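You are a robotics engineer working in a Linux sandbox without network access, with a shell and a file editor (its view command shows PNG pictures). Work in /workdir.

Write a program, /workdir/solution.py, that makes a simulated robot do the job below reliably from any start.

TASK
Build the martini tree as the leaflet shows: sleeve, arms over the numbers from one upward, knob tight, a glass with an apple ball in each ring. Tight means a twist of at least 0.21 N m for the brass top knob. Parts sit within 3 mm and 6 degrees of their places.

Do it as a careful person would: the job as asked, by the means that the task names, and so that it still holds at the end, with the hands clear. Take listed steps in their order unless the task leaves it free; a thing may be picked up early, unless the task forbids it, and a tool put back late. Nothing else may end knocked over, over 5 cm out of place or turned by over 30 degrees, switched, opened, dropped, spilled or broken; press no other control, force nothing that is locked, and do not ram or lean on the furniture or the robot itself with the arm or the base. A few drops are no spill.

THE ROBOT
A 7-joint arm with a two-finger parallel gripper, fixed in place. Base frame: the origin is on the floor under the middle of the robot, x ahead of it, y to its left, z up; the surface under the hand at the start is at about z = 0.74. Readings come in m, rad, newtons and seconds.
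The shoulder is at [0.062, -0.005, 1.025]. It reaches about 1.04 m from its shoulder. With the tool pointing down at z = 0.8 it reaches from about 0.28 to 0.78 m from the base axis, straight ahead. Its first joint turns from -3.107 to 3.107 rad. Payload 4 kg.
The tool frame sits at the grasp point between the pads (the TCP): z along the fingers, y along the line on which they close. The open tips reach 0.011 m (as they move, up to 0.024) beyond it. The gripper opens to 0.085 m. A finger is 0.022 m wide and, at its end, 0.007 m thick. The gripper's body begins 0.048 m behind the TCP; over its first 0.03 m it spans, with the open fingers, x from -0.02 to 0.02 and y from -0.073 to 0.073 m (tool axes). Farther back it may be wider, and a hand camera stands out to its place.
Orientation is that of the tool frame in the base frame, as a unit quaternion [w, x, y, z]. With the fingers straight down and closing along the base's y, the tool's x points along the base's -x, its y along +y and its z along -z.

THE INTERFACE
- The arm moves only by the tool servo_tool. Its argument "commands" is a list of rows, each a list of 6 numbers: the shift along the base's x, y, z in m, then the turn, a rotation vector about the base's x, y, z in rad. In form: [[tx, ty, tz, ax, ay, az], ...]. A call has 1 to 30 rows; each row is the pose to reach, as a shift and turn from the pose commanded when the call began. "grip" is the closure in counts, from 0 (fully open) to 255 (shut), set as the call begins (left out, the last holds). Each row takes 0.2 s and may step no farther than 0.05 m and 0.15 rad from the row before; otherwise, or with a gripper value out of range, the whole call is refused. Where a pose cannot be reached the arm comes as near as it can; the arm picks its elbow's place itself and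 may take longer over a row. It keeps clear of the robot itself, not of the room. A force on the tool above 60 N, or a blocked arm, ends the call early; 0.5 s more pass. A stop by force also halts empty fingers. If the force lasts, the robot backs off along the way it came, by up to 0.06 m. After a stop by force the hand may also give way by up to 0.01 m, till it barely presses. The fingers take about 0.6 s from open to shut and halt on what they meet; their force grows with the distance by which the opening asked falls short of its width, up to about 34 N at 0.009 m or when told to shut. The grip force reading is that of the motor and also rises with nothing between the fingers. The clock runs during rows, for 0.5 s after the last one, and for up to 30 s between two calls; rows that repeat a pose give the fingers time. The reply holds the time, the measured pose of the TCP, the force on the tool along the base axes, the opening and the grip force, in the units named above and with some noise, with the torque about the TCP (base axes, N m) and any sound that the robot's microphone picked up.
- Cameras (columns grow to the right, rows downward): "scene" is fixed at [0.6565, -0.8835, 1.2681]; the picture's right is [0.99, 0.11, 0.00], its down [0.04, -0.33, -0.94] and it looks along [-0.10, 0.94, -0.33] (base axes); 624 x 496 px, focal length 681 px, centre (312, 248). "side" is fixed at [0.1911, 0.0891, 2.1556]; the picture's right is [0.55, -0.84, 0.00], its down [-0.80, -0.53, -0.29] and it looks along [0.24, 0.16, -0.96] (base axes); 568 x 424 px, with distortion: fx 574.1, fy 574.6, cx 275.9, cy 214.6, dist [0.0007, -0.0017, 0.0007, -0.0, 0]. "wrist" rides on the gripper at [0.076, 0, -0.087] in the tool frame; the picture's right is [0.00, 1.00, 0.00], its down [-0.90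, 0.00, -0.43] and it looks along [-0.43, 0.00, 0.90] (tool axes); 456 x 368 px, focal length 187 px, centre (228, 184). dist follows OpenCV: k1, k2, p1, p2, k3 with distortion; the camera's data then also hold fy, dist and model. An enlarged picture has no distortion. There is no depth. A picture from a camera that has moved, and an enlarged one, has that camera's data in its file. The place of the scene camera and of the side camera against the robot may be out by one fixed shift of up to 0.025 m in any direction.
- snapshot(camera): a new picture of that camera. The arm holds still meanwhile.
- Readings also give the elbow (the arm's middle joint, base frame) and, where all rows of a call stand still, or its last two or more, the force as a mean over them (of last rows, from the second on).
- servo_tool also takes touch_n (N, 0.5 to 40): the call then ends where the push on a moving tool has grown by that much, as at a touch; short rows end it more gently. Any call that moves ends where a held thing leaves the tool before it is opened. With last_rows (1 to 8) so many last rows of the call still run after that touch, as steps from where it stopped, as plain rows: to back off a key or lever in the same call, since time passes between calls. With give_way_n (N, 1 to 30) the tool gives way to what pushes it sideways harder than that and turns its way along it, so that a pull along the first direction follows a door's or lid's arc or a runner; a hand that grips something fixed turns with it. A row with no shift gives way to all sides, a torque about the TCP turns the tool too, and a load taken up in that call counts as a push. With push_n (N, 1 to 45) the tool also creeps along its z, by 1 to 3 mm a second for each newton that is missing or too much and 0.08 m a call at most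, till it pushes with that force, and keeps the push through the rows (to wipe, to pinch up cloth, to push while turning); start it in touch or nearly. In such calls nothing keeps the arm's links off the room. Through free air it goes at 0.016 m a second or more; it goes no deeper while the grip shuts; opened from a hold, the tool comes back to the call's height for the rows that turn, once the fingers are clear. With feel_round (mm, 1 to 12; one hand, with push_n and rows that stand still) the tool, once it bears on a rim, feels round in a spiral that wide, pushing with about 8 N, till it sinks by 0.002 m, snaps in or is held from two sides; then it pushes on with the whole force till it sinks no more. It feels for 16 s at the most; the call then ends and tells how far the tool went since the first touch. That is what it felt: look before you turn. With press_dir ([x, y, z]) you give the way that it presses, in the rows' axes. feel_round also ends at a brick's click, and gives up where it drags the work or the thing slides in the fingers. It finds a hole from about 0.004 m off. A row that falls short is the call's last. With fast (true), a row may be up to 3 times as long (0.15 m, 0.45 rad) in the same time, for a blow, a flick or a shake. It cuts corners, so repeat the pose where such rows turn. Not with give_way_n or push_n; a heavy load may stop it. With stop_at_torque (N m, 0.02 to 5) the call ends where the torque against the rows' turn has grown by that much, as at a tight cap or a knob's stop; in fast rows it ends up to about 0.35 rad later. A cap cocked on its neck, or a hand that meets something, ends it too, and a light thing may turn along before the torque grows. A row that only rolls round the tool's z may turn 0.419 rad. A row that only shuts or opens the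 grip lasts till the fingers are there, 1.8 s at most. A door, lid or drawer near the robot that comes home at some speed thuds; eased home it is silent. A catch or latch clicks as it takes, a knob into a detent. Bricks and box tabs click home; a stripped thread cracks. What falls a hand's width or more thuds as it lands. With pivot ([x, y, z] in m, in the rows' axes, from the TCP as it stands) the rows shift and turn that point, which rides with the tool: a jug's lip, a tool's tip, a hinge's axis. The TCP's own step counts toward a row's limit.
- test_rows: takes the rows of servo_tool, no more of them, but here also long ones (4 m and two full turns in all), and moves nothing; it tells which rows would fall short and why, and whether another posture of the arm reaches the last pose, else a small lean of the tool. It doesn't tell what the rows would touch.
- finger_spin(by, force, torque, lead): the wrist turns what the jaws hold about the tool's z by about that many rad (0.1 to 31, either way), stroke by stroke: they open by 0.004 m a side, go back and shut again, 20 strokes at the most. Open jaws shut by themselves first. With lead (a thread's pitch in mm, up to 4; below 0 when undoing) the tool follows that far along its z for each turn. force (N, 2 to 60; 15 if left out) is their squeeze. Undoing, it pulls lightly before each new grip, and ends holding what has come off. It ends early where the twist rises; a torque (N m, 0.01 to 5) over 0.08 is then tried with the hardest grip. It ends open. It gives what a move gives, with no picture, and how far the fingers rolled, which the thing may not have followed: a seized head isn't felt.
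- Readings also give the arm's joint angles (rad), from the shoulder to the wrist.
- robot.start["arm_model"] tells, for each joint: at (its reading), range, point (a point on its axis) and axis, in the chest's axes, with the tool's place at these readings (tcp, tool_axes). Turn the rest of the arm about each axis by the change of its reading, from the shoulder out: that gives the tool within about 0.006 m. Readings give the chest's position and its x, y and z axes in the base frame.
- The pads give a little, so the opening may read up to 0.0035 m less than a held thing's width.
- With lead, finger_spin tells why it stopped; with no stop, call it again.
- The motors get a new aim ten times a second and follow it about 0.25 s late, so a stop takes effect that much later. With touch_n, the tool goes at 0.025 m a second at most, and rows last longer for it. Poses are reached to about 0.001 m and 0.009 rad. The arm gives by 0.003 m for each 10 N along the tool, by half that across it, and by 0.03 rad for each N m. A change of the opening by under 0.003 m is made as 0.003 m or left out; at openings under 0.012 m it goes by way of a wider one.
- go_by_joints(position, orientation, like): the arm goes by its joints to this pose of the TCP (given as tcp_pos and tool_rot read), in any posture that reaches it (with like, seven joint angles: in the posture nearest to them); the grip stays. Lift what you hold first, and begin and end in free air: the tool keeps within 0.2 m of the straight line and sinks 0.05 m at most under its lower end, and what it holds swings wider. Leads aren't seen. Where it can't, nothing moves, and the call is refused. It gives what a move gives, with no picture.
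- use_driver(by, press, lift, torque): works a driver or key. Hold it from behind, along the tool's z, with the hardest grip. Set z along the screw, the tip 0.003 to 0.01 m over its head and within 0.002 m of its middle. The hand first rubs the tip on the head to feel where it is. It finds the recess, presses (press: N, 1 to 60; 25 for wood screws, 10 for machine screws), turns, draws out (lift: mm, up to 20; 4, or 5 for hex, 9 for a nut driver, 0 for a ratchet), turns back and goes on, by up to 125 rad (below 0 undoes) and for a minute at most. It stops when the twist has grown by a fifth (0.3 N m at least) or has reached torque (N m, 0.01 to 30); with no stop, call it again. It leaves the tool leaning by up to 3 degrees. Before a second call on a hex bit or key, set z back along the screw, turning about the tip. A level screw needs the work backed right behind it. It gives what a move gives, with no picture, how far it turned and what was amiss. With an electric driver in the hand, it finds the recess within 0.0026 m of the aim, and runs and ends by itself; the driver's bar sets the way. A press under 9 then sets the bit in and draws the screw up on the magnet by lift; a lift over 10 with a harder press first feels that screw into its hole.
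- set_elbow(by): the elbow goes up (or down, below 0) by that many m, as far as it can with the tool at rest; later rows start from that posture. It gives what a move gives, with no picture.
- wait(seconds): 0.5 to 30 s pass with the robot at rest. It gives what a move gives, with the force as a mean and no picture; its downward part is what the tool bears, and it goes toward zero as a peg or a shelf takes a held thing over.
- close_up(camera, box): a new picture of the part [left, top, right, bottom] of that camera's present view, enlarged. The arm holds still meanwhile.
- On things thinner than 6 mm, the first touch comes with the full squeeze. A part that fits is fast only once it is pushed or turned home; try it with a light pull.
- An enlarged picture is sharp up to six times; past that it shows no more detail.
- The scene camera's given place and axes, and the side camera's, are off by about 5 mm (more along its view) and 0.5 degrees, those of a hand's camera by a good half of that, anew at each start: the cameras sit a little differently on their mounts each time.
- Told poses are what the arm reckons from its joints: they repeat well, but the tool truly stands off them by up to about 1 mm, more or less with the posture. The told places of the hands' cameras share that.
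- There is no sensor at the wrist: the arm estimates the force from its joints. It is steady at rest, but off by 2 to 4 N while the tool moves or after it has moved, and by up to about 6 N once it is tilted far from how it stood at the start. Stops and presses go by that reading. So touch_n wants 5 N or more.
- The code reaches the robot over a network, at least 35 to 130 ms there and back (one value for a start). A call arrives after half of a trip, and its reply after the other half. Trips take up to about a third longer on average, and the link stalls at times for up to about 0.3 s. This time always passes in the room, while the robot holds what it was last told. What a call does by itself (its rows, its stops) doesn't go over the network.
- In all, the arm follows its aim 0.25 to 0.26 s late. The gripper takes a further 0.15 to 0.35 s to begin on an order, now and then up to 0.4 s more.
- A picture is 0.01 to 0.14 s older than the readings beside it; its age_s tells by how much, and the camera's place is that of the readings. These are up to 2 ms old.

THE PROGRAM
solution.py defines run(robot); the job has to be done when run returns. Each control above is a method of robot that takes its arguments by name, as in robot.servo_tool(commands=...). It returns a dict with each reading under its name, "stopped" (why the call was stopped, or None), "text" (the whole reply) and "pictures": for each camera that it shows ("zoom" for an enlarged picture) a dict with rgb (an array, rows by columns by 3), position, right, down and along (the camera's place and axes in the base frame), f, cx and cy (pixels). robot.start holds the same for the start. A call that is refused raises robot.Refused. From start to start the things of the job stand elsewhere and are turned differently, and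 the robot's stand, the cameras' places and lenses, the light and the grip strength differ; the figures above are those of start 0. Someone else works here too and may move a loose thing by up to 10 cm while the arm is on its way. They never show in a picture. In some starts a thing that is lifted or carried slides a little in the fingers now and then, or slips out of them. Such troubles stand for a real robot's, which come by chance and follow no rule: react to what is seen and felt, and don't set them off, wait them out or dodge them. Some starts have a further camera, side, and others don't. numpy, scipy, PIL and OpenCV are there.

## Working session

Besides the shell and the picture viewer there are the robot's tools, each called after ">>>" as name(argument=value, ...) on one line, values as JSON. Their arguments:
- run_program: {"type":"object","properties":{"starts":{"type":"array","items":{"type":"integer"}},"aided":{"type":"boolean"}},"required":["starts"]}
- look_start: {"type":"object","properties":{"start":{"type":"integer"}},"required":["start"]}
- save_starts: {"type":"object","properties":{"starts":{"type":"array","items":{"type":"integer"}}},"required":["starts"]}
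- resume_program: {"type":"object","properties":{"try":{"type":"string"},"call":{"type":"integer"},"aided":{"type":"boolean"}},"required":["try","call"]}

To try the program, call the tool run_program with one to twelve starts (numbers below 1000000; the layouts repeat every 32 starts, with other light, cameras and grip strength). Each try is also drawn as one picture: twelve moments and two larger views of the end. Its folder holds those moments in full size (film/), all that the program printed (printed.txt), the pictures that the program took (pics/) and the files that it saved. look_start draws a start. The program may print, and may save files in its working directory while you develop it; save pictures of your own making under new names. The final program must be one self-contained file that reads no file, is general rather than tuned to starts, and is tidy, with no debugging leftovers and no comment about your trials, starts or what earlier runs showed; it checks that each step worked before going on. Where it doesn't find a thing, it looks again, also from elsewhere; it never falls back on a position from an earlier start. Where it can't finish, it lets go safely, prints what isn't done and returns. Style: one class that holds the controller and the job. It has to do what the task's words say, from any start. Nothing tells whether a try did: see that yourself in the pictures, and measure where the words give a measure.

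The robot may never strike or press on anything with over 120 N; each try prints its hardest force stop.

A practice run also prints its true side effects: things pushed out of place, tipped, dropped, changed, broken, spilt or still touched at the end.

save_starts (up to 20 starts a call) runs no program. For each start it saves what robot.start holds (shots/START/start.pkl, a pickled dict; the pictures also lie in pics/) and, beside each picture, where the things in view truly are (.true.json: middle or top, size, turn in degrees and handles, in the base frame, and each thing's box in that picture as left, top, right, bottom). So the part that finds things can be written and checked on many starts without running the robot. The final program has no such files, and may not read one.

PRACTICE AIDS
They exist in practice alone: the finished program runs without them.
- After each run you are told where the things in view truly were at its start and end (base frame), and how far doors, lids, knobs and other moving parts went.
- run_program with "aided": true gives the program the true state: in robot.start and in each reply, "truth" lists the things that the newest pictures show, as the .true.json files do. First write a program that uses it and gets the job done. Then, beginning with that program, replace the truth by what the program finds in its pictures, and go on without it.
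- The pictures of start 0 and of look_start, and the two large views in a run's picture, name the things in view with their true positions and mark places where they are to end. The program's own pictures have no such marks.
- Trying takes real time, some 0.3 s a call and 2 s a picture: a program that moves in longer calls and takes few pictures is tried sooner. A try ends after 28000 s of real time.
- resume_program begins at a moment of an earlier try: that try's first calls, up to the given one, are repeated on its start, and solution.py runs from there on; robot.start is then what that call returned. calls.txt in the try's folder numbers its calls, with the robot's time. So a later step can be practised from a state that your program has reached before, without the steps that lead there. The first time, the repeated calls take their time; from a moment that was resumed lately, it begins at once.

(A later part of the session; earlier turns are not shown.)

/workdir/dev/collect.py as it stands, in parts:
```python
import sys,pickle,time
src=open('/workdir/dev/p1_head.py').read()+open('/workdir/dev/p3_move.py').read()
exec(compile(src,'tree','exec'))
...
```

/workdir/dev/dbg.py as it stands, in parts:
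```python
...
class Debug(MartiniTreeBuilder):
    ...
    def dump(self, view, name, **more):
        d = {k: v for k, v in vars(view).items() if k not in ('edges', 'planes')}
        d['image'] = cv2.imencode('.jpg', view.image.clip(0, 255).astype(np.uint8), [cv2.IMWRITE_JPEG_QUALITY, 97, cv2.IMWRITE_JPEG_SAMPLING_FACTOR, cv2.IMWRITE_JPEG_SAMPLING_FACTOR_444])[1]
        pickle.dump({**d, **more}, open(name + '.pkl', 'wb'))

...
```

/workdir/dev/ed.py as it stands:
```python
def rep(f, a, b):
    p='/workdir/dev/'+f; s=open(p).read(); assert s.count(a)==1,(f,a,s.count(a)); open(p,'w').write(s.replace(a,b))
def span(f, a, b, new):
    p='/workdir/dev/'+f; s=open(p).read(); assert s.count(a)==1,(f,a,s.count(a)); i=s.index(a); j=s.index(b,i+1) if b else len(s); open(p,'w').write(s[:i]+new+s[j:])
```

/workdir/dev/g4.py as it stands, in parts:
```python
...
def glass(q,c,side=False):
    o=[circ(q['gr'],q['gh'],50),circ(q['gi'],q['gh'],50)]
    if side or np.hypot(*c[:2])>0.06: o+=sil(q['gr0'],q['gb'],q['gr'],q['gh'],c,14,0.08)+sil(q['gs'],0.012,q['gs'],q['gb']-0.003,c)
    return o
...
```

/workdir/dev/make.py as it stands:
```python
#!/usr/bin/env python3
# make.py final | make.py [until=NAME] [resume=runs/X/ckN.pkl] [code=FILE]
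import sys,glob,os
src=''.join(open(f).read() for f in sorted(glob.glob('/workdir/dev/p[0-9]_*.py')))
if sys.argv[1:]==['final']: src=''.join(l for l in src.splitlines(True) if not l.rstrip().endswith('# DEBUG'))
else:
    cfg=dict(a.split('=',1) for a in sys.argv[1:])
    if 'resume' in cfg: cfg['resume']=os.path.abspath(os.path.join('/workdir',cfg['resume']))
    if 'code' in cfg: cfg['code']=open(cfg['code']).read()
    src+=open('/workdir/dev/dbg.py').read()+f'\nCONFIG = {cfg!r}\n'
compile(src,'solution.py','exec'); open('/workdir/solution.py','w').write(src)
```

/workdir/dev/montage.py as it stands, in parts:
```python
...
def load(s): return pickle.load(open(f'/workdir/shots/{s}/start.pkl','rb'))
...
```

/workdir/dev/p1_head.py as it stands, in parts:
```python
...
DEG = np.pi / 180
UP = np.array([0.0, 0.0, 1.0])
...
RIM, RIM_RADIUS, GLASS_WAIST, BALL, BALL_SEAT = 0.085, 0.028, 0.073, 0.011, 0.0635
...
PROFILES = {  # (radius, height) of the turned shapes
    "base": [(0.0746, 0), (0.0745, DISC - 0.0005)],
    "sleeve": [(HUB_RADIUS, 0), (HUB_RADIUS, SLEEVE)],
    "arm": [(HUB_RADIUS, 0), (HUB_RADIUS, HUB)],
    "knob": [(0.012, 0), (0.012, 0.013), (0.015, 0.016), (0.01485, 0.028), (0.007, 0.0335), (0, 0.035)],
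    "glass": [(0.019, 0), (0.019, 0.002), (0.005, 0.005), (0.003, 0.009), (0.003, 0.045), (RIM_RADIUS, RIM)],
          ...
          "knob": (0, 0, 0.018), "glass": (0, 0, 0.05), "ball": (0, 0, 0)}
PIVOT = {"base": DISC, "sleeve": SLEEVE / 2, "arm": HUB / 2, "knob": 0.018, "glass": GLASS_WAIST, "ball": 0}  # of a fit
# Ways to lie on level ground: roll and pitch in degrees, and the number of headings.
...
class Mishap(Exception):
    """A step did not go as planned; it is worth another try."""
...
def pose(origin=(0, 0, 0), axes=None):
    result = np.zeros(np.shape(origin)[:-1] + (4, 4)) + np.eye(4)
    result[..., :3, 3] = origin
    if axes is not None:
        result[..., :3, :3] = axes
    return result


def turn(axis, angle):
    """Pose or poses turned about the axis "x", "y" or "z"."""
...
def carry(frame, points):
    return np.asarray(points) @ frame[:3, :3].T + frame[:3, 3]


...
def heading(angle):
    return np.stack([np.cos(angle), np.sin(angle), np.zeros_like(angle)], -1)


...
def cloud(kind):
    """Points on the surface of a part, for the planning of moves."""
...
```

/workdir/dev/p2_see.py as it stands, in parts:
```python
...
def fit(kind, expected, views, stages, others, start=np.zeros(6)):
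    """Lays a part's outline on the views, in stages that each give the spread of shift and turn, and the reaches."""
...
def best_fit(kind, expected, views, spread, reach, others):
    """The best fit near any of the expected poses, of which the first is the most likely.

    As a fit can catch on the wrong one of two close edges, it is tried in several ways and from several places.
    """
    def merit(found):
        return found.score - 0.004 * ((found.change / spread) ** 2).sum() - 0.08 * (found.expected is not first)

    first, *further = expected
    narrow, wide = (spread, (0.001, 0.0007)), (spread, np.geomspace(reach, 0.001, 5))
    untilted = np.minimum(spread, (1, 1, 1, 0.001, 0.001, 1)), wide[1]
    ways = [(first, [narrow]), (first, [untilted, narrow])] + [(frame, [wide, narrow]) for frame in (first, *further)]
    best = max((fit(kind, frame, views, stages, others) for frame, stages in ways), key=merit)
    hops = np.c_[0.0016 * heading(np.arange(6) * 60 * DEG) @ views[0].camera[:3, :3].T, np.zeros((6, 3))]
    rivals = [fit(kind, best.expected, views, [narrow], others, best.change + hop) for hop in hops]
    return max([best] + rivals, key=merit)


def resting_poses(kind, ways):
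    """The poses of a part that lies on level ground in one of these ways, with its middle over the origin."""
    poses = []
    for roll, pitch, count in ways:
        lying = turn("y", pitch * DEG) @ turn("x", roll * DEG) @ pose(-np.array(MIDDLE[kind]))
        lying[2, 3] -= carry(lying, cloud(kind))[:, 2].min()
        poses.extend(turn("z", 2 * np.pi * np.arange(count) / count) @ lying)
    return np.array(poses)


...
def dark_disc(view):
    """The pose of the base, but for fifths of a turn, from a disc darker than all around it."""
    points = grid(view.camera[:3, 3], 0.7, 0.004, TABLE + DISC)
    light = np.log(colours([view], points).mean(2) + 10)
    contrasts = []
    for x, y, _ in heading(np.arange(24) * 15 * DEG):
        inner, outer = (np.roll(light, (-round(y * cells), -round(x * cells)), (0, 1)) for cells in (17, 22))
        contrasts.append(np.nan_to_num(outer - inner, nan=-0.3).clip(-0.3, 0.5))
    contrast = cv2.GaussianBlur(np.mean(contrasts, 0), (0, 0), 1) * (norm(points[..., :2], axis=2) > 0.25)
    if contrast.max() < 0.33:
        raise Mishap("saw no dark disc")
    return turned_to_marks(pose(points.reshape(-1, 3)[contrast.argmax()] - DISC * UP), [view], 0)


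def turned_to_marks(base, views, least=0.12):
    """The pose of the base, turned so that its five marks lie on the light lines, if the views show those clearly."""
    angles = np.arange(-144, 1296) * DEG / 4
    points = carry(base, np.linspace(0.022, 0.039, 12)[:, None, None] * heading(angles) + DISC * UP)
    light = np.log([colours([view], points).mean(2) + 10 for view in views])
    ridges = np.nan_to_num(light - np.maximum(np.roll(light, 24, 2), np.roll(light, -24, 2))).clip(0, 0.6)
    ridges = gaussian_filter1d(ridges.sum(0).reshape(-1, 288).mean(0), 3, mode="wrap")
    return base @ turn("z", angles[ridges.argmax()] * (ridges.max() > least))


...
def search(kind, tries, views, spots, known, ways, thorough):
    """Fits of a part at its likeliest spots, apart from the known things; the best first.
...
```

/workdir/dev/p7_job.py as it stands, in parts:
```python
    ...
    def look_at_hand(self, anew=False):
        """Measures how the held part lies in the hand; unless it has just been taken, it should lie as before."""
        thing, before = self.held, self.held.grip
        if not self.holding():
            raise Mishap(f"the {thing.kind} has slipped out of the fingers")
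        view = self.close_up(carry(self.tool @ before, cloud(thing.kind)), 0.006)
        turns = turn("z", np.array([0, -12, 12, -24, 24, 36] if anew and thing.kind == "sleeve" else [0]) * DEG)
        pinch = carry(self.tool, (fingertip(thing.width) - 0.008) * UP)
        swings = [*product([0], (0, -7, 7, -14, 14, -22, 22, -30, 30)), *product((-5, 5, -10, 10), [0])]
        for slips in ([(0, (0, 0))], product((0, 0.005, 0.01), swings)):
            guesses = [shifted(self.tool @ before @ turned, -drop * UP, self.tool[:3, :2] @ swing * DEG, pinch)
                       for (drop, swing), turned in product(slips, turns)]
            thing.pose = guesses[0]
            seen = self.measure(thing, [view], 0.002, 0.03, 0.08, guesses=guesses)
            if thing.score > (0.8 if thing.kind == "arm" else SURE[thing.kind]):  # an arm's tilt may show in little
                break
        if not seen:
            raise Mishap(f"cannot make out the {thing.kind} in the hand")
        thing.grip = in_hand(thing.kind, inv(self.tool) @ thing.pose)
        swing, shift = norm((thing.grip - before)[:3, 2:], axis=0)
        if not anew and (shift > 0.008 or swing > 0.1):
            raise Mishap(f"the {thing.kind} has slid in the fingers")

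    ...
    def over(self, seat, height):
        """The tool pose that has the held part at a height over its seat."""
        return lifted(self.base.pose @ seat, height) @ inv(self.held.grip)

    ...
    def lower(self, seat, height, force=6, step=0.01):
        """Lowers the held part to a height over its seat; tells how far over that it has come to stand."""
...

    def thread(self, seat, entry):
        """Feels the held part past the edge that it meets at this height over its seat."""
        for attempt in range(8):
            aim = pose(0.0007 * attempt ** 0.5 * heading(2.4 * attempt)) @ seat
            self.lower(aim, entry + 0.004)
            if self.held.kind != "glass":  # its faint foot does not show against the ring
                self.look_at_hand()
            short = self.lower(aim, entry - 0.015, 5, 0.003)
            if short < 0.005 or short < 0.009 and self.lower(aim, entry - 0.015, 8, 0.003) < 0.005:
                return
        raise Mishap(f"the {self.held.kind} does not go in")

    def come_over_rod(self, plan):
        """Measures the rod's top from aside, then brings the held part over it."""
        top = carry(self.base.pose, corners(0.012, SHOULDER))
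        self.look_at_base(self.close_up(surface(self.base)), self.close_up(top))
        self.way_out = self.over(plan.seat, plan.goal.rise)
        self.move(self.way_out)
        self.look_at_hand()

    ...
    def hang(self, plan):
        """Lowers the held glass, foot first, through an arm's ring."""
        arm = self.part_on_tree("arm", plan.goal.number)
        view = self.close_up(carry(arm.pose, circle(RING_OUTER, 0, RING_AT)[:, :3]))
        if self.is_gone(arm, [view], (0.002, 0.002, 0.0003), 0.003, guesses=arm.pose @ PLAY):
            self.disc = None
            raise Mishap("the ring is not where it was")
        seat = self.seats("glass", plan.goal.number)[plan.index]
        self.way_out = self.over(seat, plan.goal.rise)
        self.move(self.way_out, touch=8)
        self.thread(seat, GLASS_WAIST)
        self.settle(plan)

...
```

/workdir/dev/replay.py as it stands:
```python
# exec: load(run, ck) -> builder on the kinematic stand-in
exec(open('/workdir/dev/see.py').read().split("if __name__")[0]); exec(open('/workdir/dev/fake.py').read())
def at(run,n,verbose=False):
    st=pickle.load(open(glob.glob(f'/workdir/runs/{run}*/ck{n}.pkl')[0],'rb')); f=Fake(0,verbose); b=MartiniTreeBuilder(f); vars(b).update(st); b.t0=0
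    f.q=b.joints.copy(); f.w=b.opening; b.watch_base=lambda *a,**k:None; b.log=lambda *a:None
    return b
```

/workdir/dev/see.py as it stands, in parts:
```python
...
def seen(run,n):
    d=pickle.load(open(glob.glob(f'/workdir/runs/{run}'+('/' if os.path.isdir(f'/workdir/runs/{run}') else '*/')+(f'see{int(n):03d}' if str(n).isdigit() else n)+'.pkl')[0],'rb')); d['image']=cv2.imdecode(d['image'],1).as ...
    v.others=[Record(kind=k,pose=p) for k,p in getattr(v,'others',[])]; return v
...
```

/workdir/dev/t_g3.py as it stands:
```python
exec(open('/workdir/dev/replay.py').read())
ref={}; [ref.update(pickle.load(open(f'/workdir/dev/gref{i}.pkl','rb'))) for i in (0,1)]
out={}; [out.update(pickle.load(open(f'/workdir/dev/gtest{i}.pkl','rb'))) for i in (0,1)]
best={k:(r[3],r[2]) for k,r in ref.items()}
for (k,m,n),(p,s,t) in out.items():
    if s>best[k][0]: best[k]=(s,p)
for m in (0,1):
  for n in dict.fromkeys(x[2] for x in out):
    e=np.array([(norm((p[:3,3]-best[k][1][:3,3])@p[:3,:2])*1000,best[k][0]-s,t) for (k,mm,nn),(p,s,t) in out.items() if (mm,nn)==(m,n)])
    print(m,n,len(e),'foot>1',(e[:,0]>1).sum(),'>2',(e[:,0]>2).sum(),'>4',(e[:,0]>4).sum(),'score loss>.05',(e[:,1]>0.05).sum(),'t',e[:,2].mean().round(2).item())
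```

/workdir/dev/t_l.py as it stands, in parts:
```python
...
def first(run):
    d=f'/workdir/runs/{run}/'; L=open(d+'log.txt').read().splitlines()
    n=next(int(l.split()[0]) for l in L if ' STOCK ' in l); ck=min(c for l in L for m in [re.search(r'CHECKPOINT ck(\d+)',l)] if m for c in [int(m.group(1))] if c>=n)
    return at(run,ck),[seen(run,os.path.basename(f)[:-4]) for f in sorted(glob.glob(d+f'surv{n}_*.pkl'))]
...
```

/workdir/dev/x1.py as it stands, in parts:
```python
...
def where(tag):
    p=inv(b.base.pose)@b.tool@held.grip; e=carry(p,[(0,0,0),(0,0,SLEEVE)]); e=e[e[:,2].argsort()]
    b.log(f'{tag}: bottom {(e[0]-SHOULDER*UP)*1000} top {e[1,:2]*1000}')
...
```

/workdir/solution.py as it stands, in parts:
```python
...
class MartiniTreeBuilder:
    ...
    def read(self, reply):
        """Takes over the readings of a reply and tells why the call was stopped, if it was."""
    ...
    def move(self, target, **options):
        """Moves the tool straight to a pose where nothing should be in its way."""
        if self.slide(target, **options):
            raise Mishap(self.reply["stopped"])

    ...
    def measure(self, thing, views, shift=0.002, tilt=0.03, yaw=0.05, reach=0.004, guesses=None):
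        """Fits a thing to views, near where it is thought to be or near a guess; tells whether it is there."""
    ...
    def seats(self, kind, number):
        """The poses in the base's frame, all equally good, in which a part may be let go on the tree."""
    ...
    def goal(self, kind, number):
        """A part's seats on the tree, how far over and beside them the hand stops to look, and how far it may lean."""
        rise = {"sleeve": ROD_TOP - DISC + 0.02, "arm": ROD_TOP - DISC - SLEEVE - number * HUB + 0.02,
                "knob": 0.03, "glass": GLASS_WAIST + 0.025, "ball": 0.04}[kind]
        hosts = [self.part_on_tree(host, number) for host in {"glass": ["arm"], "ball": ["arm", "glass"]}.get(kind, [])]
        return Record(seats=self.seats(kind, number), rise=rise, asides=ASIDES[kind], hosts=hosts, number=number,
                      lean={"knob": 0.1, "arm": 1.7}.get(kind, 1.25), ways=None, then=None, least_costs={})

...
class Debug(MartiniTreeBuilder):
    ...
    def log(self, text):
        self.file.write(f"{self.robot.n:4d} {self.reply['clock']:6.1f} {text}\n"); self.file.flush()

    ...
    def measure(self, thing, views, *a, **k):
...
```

```bash
cd /workdir && export OMP_NUM_THREADS=1 && cp solution.py dev/sol_043.py && cat > dev/e1.py <<'E'
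exec(open('/workdir/dev/ed.py').read())
span('p2_see.py','''    hops = np.c_[0.0016 * heading''','''

def resting_poses''','''    ring = heading(np.arange(6) * 60 * DEG)
    shifts = np.vstack([0.0016 * ring, 0.003 * UP, -0.003 * UP]) @ views[0].camera[:3, :3].T
    tilts = np.vstack([0.05 * ring, 0.12 * ring]) @ first[:3, :3].T
    hops = [*np.c_[shifts, 0 * shifts], *(np.c_[0 * tilts, tilts] if spread[3] > 0.02 and kind != "ball" else ())]
    for _ in range(5):
        rivals = [fit(kind, best.expected, views, [narrow], others, best.change + hop) for hop in hops]
        before, best = best, max([best] + rivals, key=merit)
        if merit(best) < merit(before) + 0.01:
            break
    return best
''')
rep('p1_head.py','"glass": GLASS_WAIST, "ball": 0}  # of a fit','"glass": RIM, "ball": 0}  # of a fit')
span('p2_see.py','def turned_to_marks(','    angles = np.arange(-144','''def turned_to_marks(base, views, roughly_known=True):
    """The pose of the base, turned so that its five marks lie on the light lines, if the views show those clearly."""
''')
rep('p2_see.py','''    return base @ turn("z", angles[ridges.argmax()] * (ridges.max() > least))''','''    if roughly_known:  # the bright edge of an arm can pass for one mark, so a wide turn needs more of them
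        ridges = ridges * np.where(abs(angles[:288]) < 3 * DEG, 1, 0.35) - 0.12
    return base @ turn("z", angles[ridges.argmax()] * (ridges.max() > 0))''')
rep('p2_see.py','[view], 0)','[view], roughly_known=False)')
rep('p7_job.py','''            seen = self.measure(thing, [view], 0.002, 0.03, 0.08, guesses=guesses)''','''            seen = self.measure(thing, [view], 0.002, 0.06 if thing.kind == "glass" else 0.03, 0.08, guesses=guesses)''')
span('p7_job.py','    def thread(self, seat, entry):','    def come_over_rod','''    def thread(self, seat, entry, lookout=None):
        """Feels the held part past the edge that it meets at this height over its seat.

        As a miss may shift it in the fingers, it is looked at before each try: on the spot, or else from a lookout.
        """
        for attempt in range(8):
            aim = pose(0.0007 * attempt ** 0.5 * heading(2.4 * attempt)) @ seat
            if lookout is None:
                self.lower(aim, entry + 0.004)
                self.look_at_hand()
            else:
                if attempt:
                    self.move(self.way_out, touch=8)
                    self.move(lookout, touch=8)
                    self.look_at_hand()
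                self.way_out = self.over(aim, entry + 0.025)
                self.move(self.way_out, touch=8)
                self.lower(aim, entry + 0.004)
            short = self.lower(aim, entry - 0.015, 5, 0.003)
            if short < 0.005 or short < 0.009 and self.lower(aim, entry - 0.015, 8, 0.003) < 0.005:
                return
        raise Mishap(f"the {self.held.kind} does not go in")

''')
rep('p7_job.py','''        seat = self.seats("glass", plan.goal.number)[plan.index]
        self.way_out = self.over(seat, plan.goal.rise)
        self.move(self.way_out, touch=8)
        self.thread(seat, GLASS_WAIST)
''','''        seat = self.seats("glass", plan.goal.number)[plan.index]
        self.thread(seat, GLASS_WAIST, lookout=self.tool)  # its faint foot does not show against the ring
''')
E
python dev/e1.py && python dev/make.py && cat > dev/t_r.py <<'E'
# old against new best_fit on the logged single-view measurements
exec(open('/workdir/dev/replay.py').read())
import re,time,collections
old={}; exec(open('/workdir/dev/sol_043.py').read().split('class MartiniTreeBuilder')[0],old)
res=collections.defaultdict(list)
for name in sys.argv[1:]:
    prev=None
    for l in open(f'/workdir/runs/{name}/log.txt'):
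        m=re.search(r'SEE (\d+) (\S+) (\S+) ',l)
        if not m or m[2]=='base': continue
        v=seen(name,m[1]); a,k=v.args
        d=dict(shift=0.002,tilt=0.03,yaw=0.05,reach=0.004,guesses=None); d.update(zip(d,a)); d.update(k)
        if m[2]=='glass(held)': continue
        spread=np.r_[np.broadcast_to(d['shift'],3),d['tilt'],d['tilt'],d['yaw']]; ex=[v.before] if d['guesses'] is None else d['guesses']
        o=old['best_fit'](v.kind,ex,[v],spread,d['reach'],v.others); t=time.time(); n=best_fit(v.kind,ex,[v],spread,d['reach'],v.others); t=time.time()-t
        e=norm(carry(o.pose,cloud(v.kind))-carry(n.pose,cloud(v.kind)),axis=1).max() if v.kind=='arm' else max(norm(carry(o.pose,z*UP)-carry(n.pose,z*UP)) for z in (0,PROFILES[v.kind][-1][1]))
        res[m[2]].append((e*1000,n.score-o.score,t))
        if e>0.0015 and max(o.score,n.score)>0.35: print(name,m[1],m[2],f'{e*1000:.1f} {o.score:.2f} {n.score:.2f} tilt {np.degrees(np.arccos(o.pose[2,2])):.1f} {np.degrees(np.arccos(n.pose[2,2])):.1f} z {o.pose[2,3]*1000:.0f} {n.pose[2,3]*1000:.0f}')
for k,r in res.items(): r=np.array(r); print(k,len(r),np.percentile(r[:,0],[50,90]).round(2).tolist(),r[:,1].mean().round(3).item(),r[:,2].mean().round(2).item())
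E
(python dev/t_r.py 043_start52 043_start54 042_start33 > /tmp/a.txt & python dev/t_r.py 043_start60 043_start67 042_start38 > /tmp/b.txt; wait); cat /tmp/a.txt /tmp/b.txt
```

```text
043_start52 104 glass 3.9 0.53 0.82 tilt 83.8 83.0 z 759 756
043_start52 124 glass 4.9 0.56 0.64 tilt 1.4 2.2 z 786 785
043_start52 126 glass 3.2 0.66 0.70 tilt 0.5 1.7 z 841 841
043_start52 145 glass 5.4 0.55 0.63 tilt 1.7 2.5 z 786 786
043_start52 146 glass 3.6 0.53 0.55 tilt 0.8 1.5 z 815 815
043_start52 147 glass 3.0 0.64 0.68 tilt 0.6 1.5 z 842 842
043_start52 193 glass 5.3 0.56 0.61 tilt 1.3 2.5 z 785 785
043_start52 195 glass 2.5 0.71 0.73 tilt 1.6 2.2 z 841 841
043_start54 174 glass 4.6 0.74 0.74 tilt 0.4 3.4 z 758 758
043_start54 175 glass 10.4 0.81 0.83 tilt 1.5 5.6 z 786 787
042_start33 137 glass 5.7 0.59 0.72 tilt 1.9 4.8 z 814 814
042_start33 139 glass 2.6 0.66 0.67 tilt 0.6 1.3 z 870 870
042_start33 182 glass 3.7 0.62 0.66 tilt 1.8 3.4 z 758 758
042_start33 184 glass 5.9 0.54 0.70 tilt 1.9 4.8 z 815 815
arm 124 [0.0, 0.0] 0.0 0.37
sleeve 12 [0.0, 0.0] 0.0 0.22
sleeve(held) 12 [0.04, 0.09] 0.007 0.63
arm(held) 75 [0.0, 0.27] 0.003 0.75
knob 14 [0.0, 0.01] 0.0 0.21
knob(held) 14 [0.0, 0.01] 0.001 0.41
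ball 96 [0.0, 0.0] 0.0 0.12
glass 110 [0.12, 3.27] 0.015 0.51
ball(held) 30 [0.0, 0.0] 0.0 0.15
043_start60 131 glass 6.4 0.71 0.78 tilt 2.1 4.0 z 870 870
043_start60 175 glass 5.2 0.71 0.76 tilt 0.6 2.9 z 758 758
043_start60 177 glass 1.8 0.75 0.79 tilt 3.2 4.6 z 814 813
043_start60 179 glass 2.8 0.75 0.79 tilt 0.8 1.2 z 870 869
043_start67 42 arm(held) 1.7 0.88 0.89 tilt 0.7 0.5 z 961 963
043_start67 129 glass 7.7 0.69 0.76 tilt 1.2 5.5 z 870 870
043_start67 172 glass 8.4 0.69 0.74 tilt 1.4 4.8 z 813 814
042_start38 135 glass 1.9 0.61 0.68 tilt 1.2 0.6 z 842 842
042_start38 185 glass 2.6 0.65 0.70 tilt 1.0 1.0 z 842 842
knob 22 [0.0, 0.05] 0.003 0.29
sleeve 12 [0.0, 0.0] 0.0 0.23
sleeve(held) 13 [0.01, 0.07] 0.003 0.59
knob(held) 18 [0.0, 0.02] 0.001 0.41
arm 112 [0.0, 0.0] 0.0 0.36
arm(held) 61 [0.0, 0.14] 0.001 0.65
glass 108 [0.04, 1.44] 0.01 0.51
ball 97 [0.0, 0.0] 0.0 0.13
ball(held) 30 [0.0, 0.0] 0.0 0.14
```

```bash
cd /workdir && export OMP_NUM_THREADS=1 && cat > dev/e1.py <<'E'
exec(open('/workdir/dev/ed.py').read())
rep('p1_head.py','"glass": RIM, "ball": 0}  # of a fit','"glass": GLASS_WAIST, "ball": 0}  # of a fit')
span('p2_see.py','''    tilts = np.vstack([0.05 * ring''','''    for _ in range(5):''','''    hops = np.c_[shifts, 0 * shifts]
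    if kind == "glass" and spread[3] > 0.05:  # its rim stands out, but its tilt shows only in faint edges
        tilts = np.vstack([0.05 * ring, 0.12 * ring]) @ first[:3, :3].T
        hops = np.r_[hops, np.c_[np.cross((RIM - GLASS_WAIST) * first[:3, 2], tilts), tilts]]
''')
E
python dev/e1.py && python dev/make.py && (python dev/t_r.py 043_start52 043_start54 042_start33 > /tmp/a.txt & python dev/t_r.py 043_start60 043_start67 042_start38 > /tmp/b.txt; wait); grep -h start /tmp/a.txt /tmp/b.txt; sed -i "s/^V=.*/V={'old':(0.06,lambda *a:best_fit(*a))}/" dev/t_g2.py; cp dev/gtest0.pkl dev/gt0.pkl; cp dev/gtest1.pkl dev/gt1.pkl; (python dev/t_g2.py 0 & python dev/t_g2.py 1; wait); python - <<'E'
import pickle
for i in (0,1):
    a=pickle.load(open(f'/workdir/dev/gt{i}.pkl','rb')); b=pickle.load(open(f'/workdir/dev/gtest{i}.pkl','rb'))
    a.update({(k[0],k[1],'new'):v for k,v in b.items()}); pickle.dump(a,open(f'/workdir/dev/gtest{i}.pkl','wb'))
E
python dev/t_g3.py | grep "old\|new"
```

```text
043_start52 104 glass 3.4 0.53 0.82 tilt 83.8 83.0 z 759 756
043_start52 116 glass 10.1 0.18 0.80 tilt 3.3 1.2 z 735 740
042_start33 182 glass 3.7 0.62 0.66 tilt 1.8 3.3 z 758 758
043_start67 42 arm(held) 1.9 0.88 0.88 tilt 0.7 0.2 z 961 963
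0 old 160 foot>1 28 >2 6 >4 4 score loss>.05 13 t 0.2
0 new 160 foot>1 12 >2 2 >4 1 score loss>.05 2 t 0.67
1 old 160 foot>1 79 >2 64 >4 50 score loss>.05 85 t 0.19
1 new 160 foot>1 21 >2 5 >4 4 score loss>.05 13 t 0.87
```

```bash
cd /workdir && grep "STOCK\|MISHAP\|PICK glass" runs/043_start61/log.txt | sed 's/ [abk]0\.[0-9]*\[[^]]*\]<[0-9]*//g' | cut -c1-260;  grep "STOCK\|MISHAP\|PICK glass" runs/042_start43/log.txt | sed 's/ [abk]0\.[0-9]*\[[^]]*\]<[0-9]*//g' | cut -c1-260
```

```text
 110  138.8 STOCK 17 s0.85[419. 422. 783.]<0 g0.82[629.  59. 797.]<0 g0.79[687. 121. 798.]<0 g0.74[753.  59. 798.]<0 g0.67[881.  92. 790.]<0 g0.59[882. 227. 790.]<1
 116  185.8 MISHAP the base has been moved
 212  293.9 STOCK 16 s0.88[419. 422. 783.]<0 g0.76[629.  59. 797.]<0 g0.75[687. 121. 798.]<1 g0.72[753.  59. 798.]<0 g0.61[882.  92. 789.]<0
 275  380.3 STOCK 1 g0.45[672. 714. 763.]<84
 546  946.5 PICK glass at [753.   59.1 797.9] cost 0.9 lean 24 
 576 1003.0 PICK glass at [629.5  58.8 797.5] cost 0.4 lean -0 
 607 1051.8 PICK glass at [687.1 120.6 797.6] cost 0.2 lean -0 
 638 1087.6 PICK glass at [881.8  92.1 789.3] cost 2.2 lean 24 
 667 1126.8 MISHAP found no glass that can be gripped
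 745 1209.5 STOCK 6 g0.58[882. 226. 790.]<0
 745 1209.5 PICK glass at [882.1 226.4 790. ] cost 2.0 lean 36 
 108  119.8 STOCK 17 s0.82[448. 494. 782.]<0 g0.74[594. 136. 798.]<1 g0.68[655. 195. 798.]<0 g0.68[718. 130. 798.]<0 g0.60[764. 236. 798.]<0 g0.60[ 897. -280.  755.]<72
 387  722.4 PICK glass at [718.  130.2 798.1] cost 0.5 lean 12 
 416  773.8 PICK glass at [593.8 135.5 798.3] cost 0.6 lean -0 
 445  809.4 PICK glass at [654.8 194.7 797.8] cost 4.2 lean 12 
 479  856.8 PICK glass at [763.4 236.7 798. ] cost 0.5 lean 12 
 511  899.4 MISHAP found no glass that can be gripped
 588  974.7 STOCK 6 g0.57[840. 139. 790.]<0
 588  974.7 PICK glass at [839.7 139.  790.3] cost 1.0 lean 24 
```

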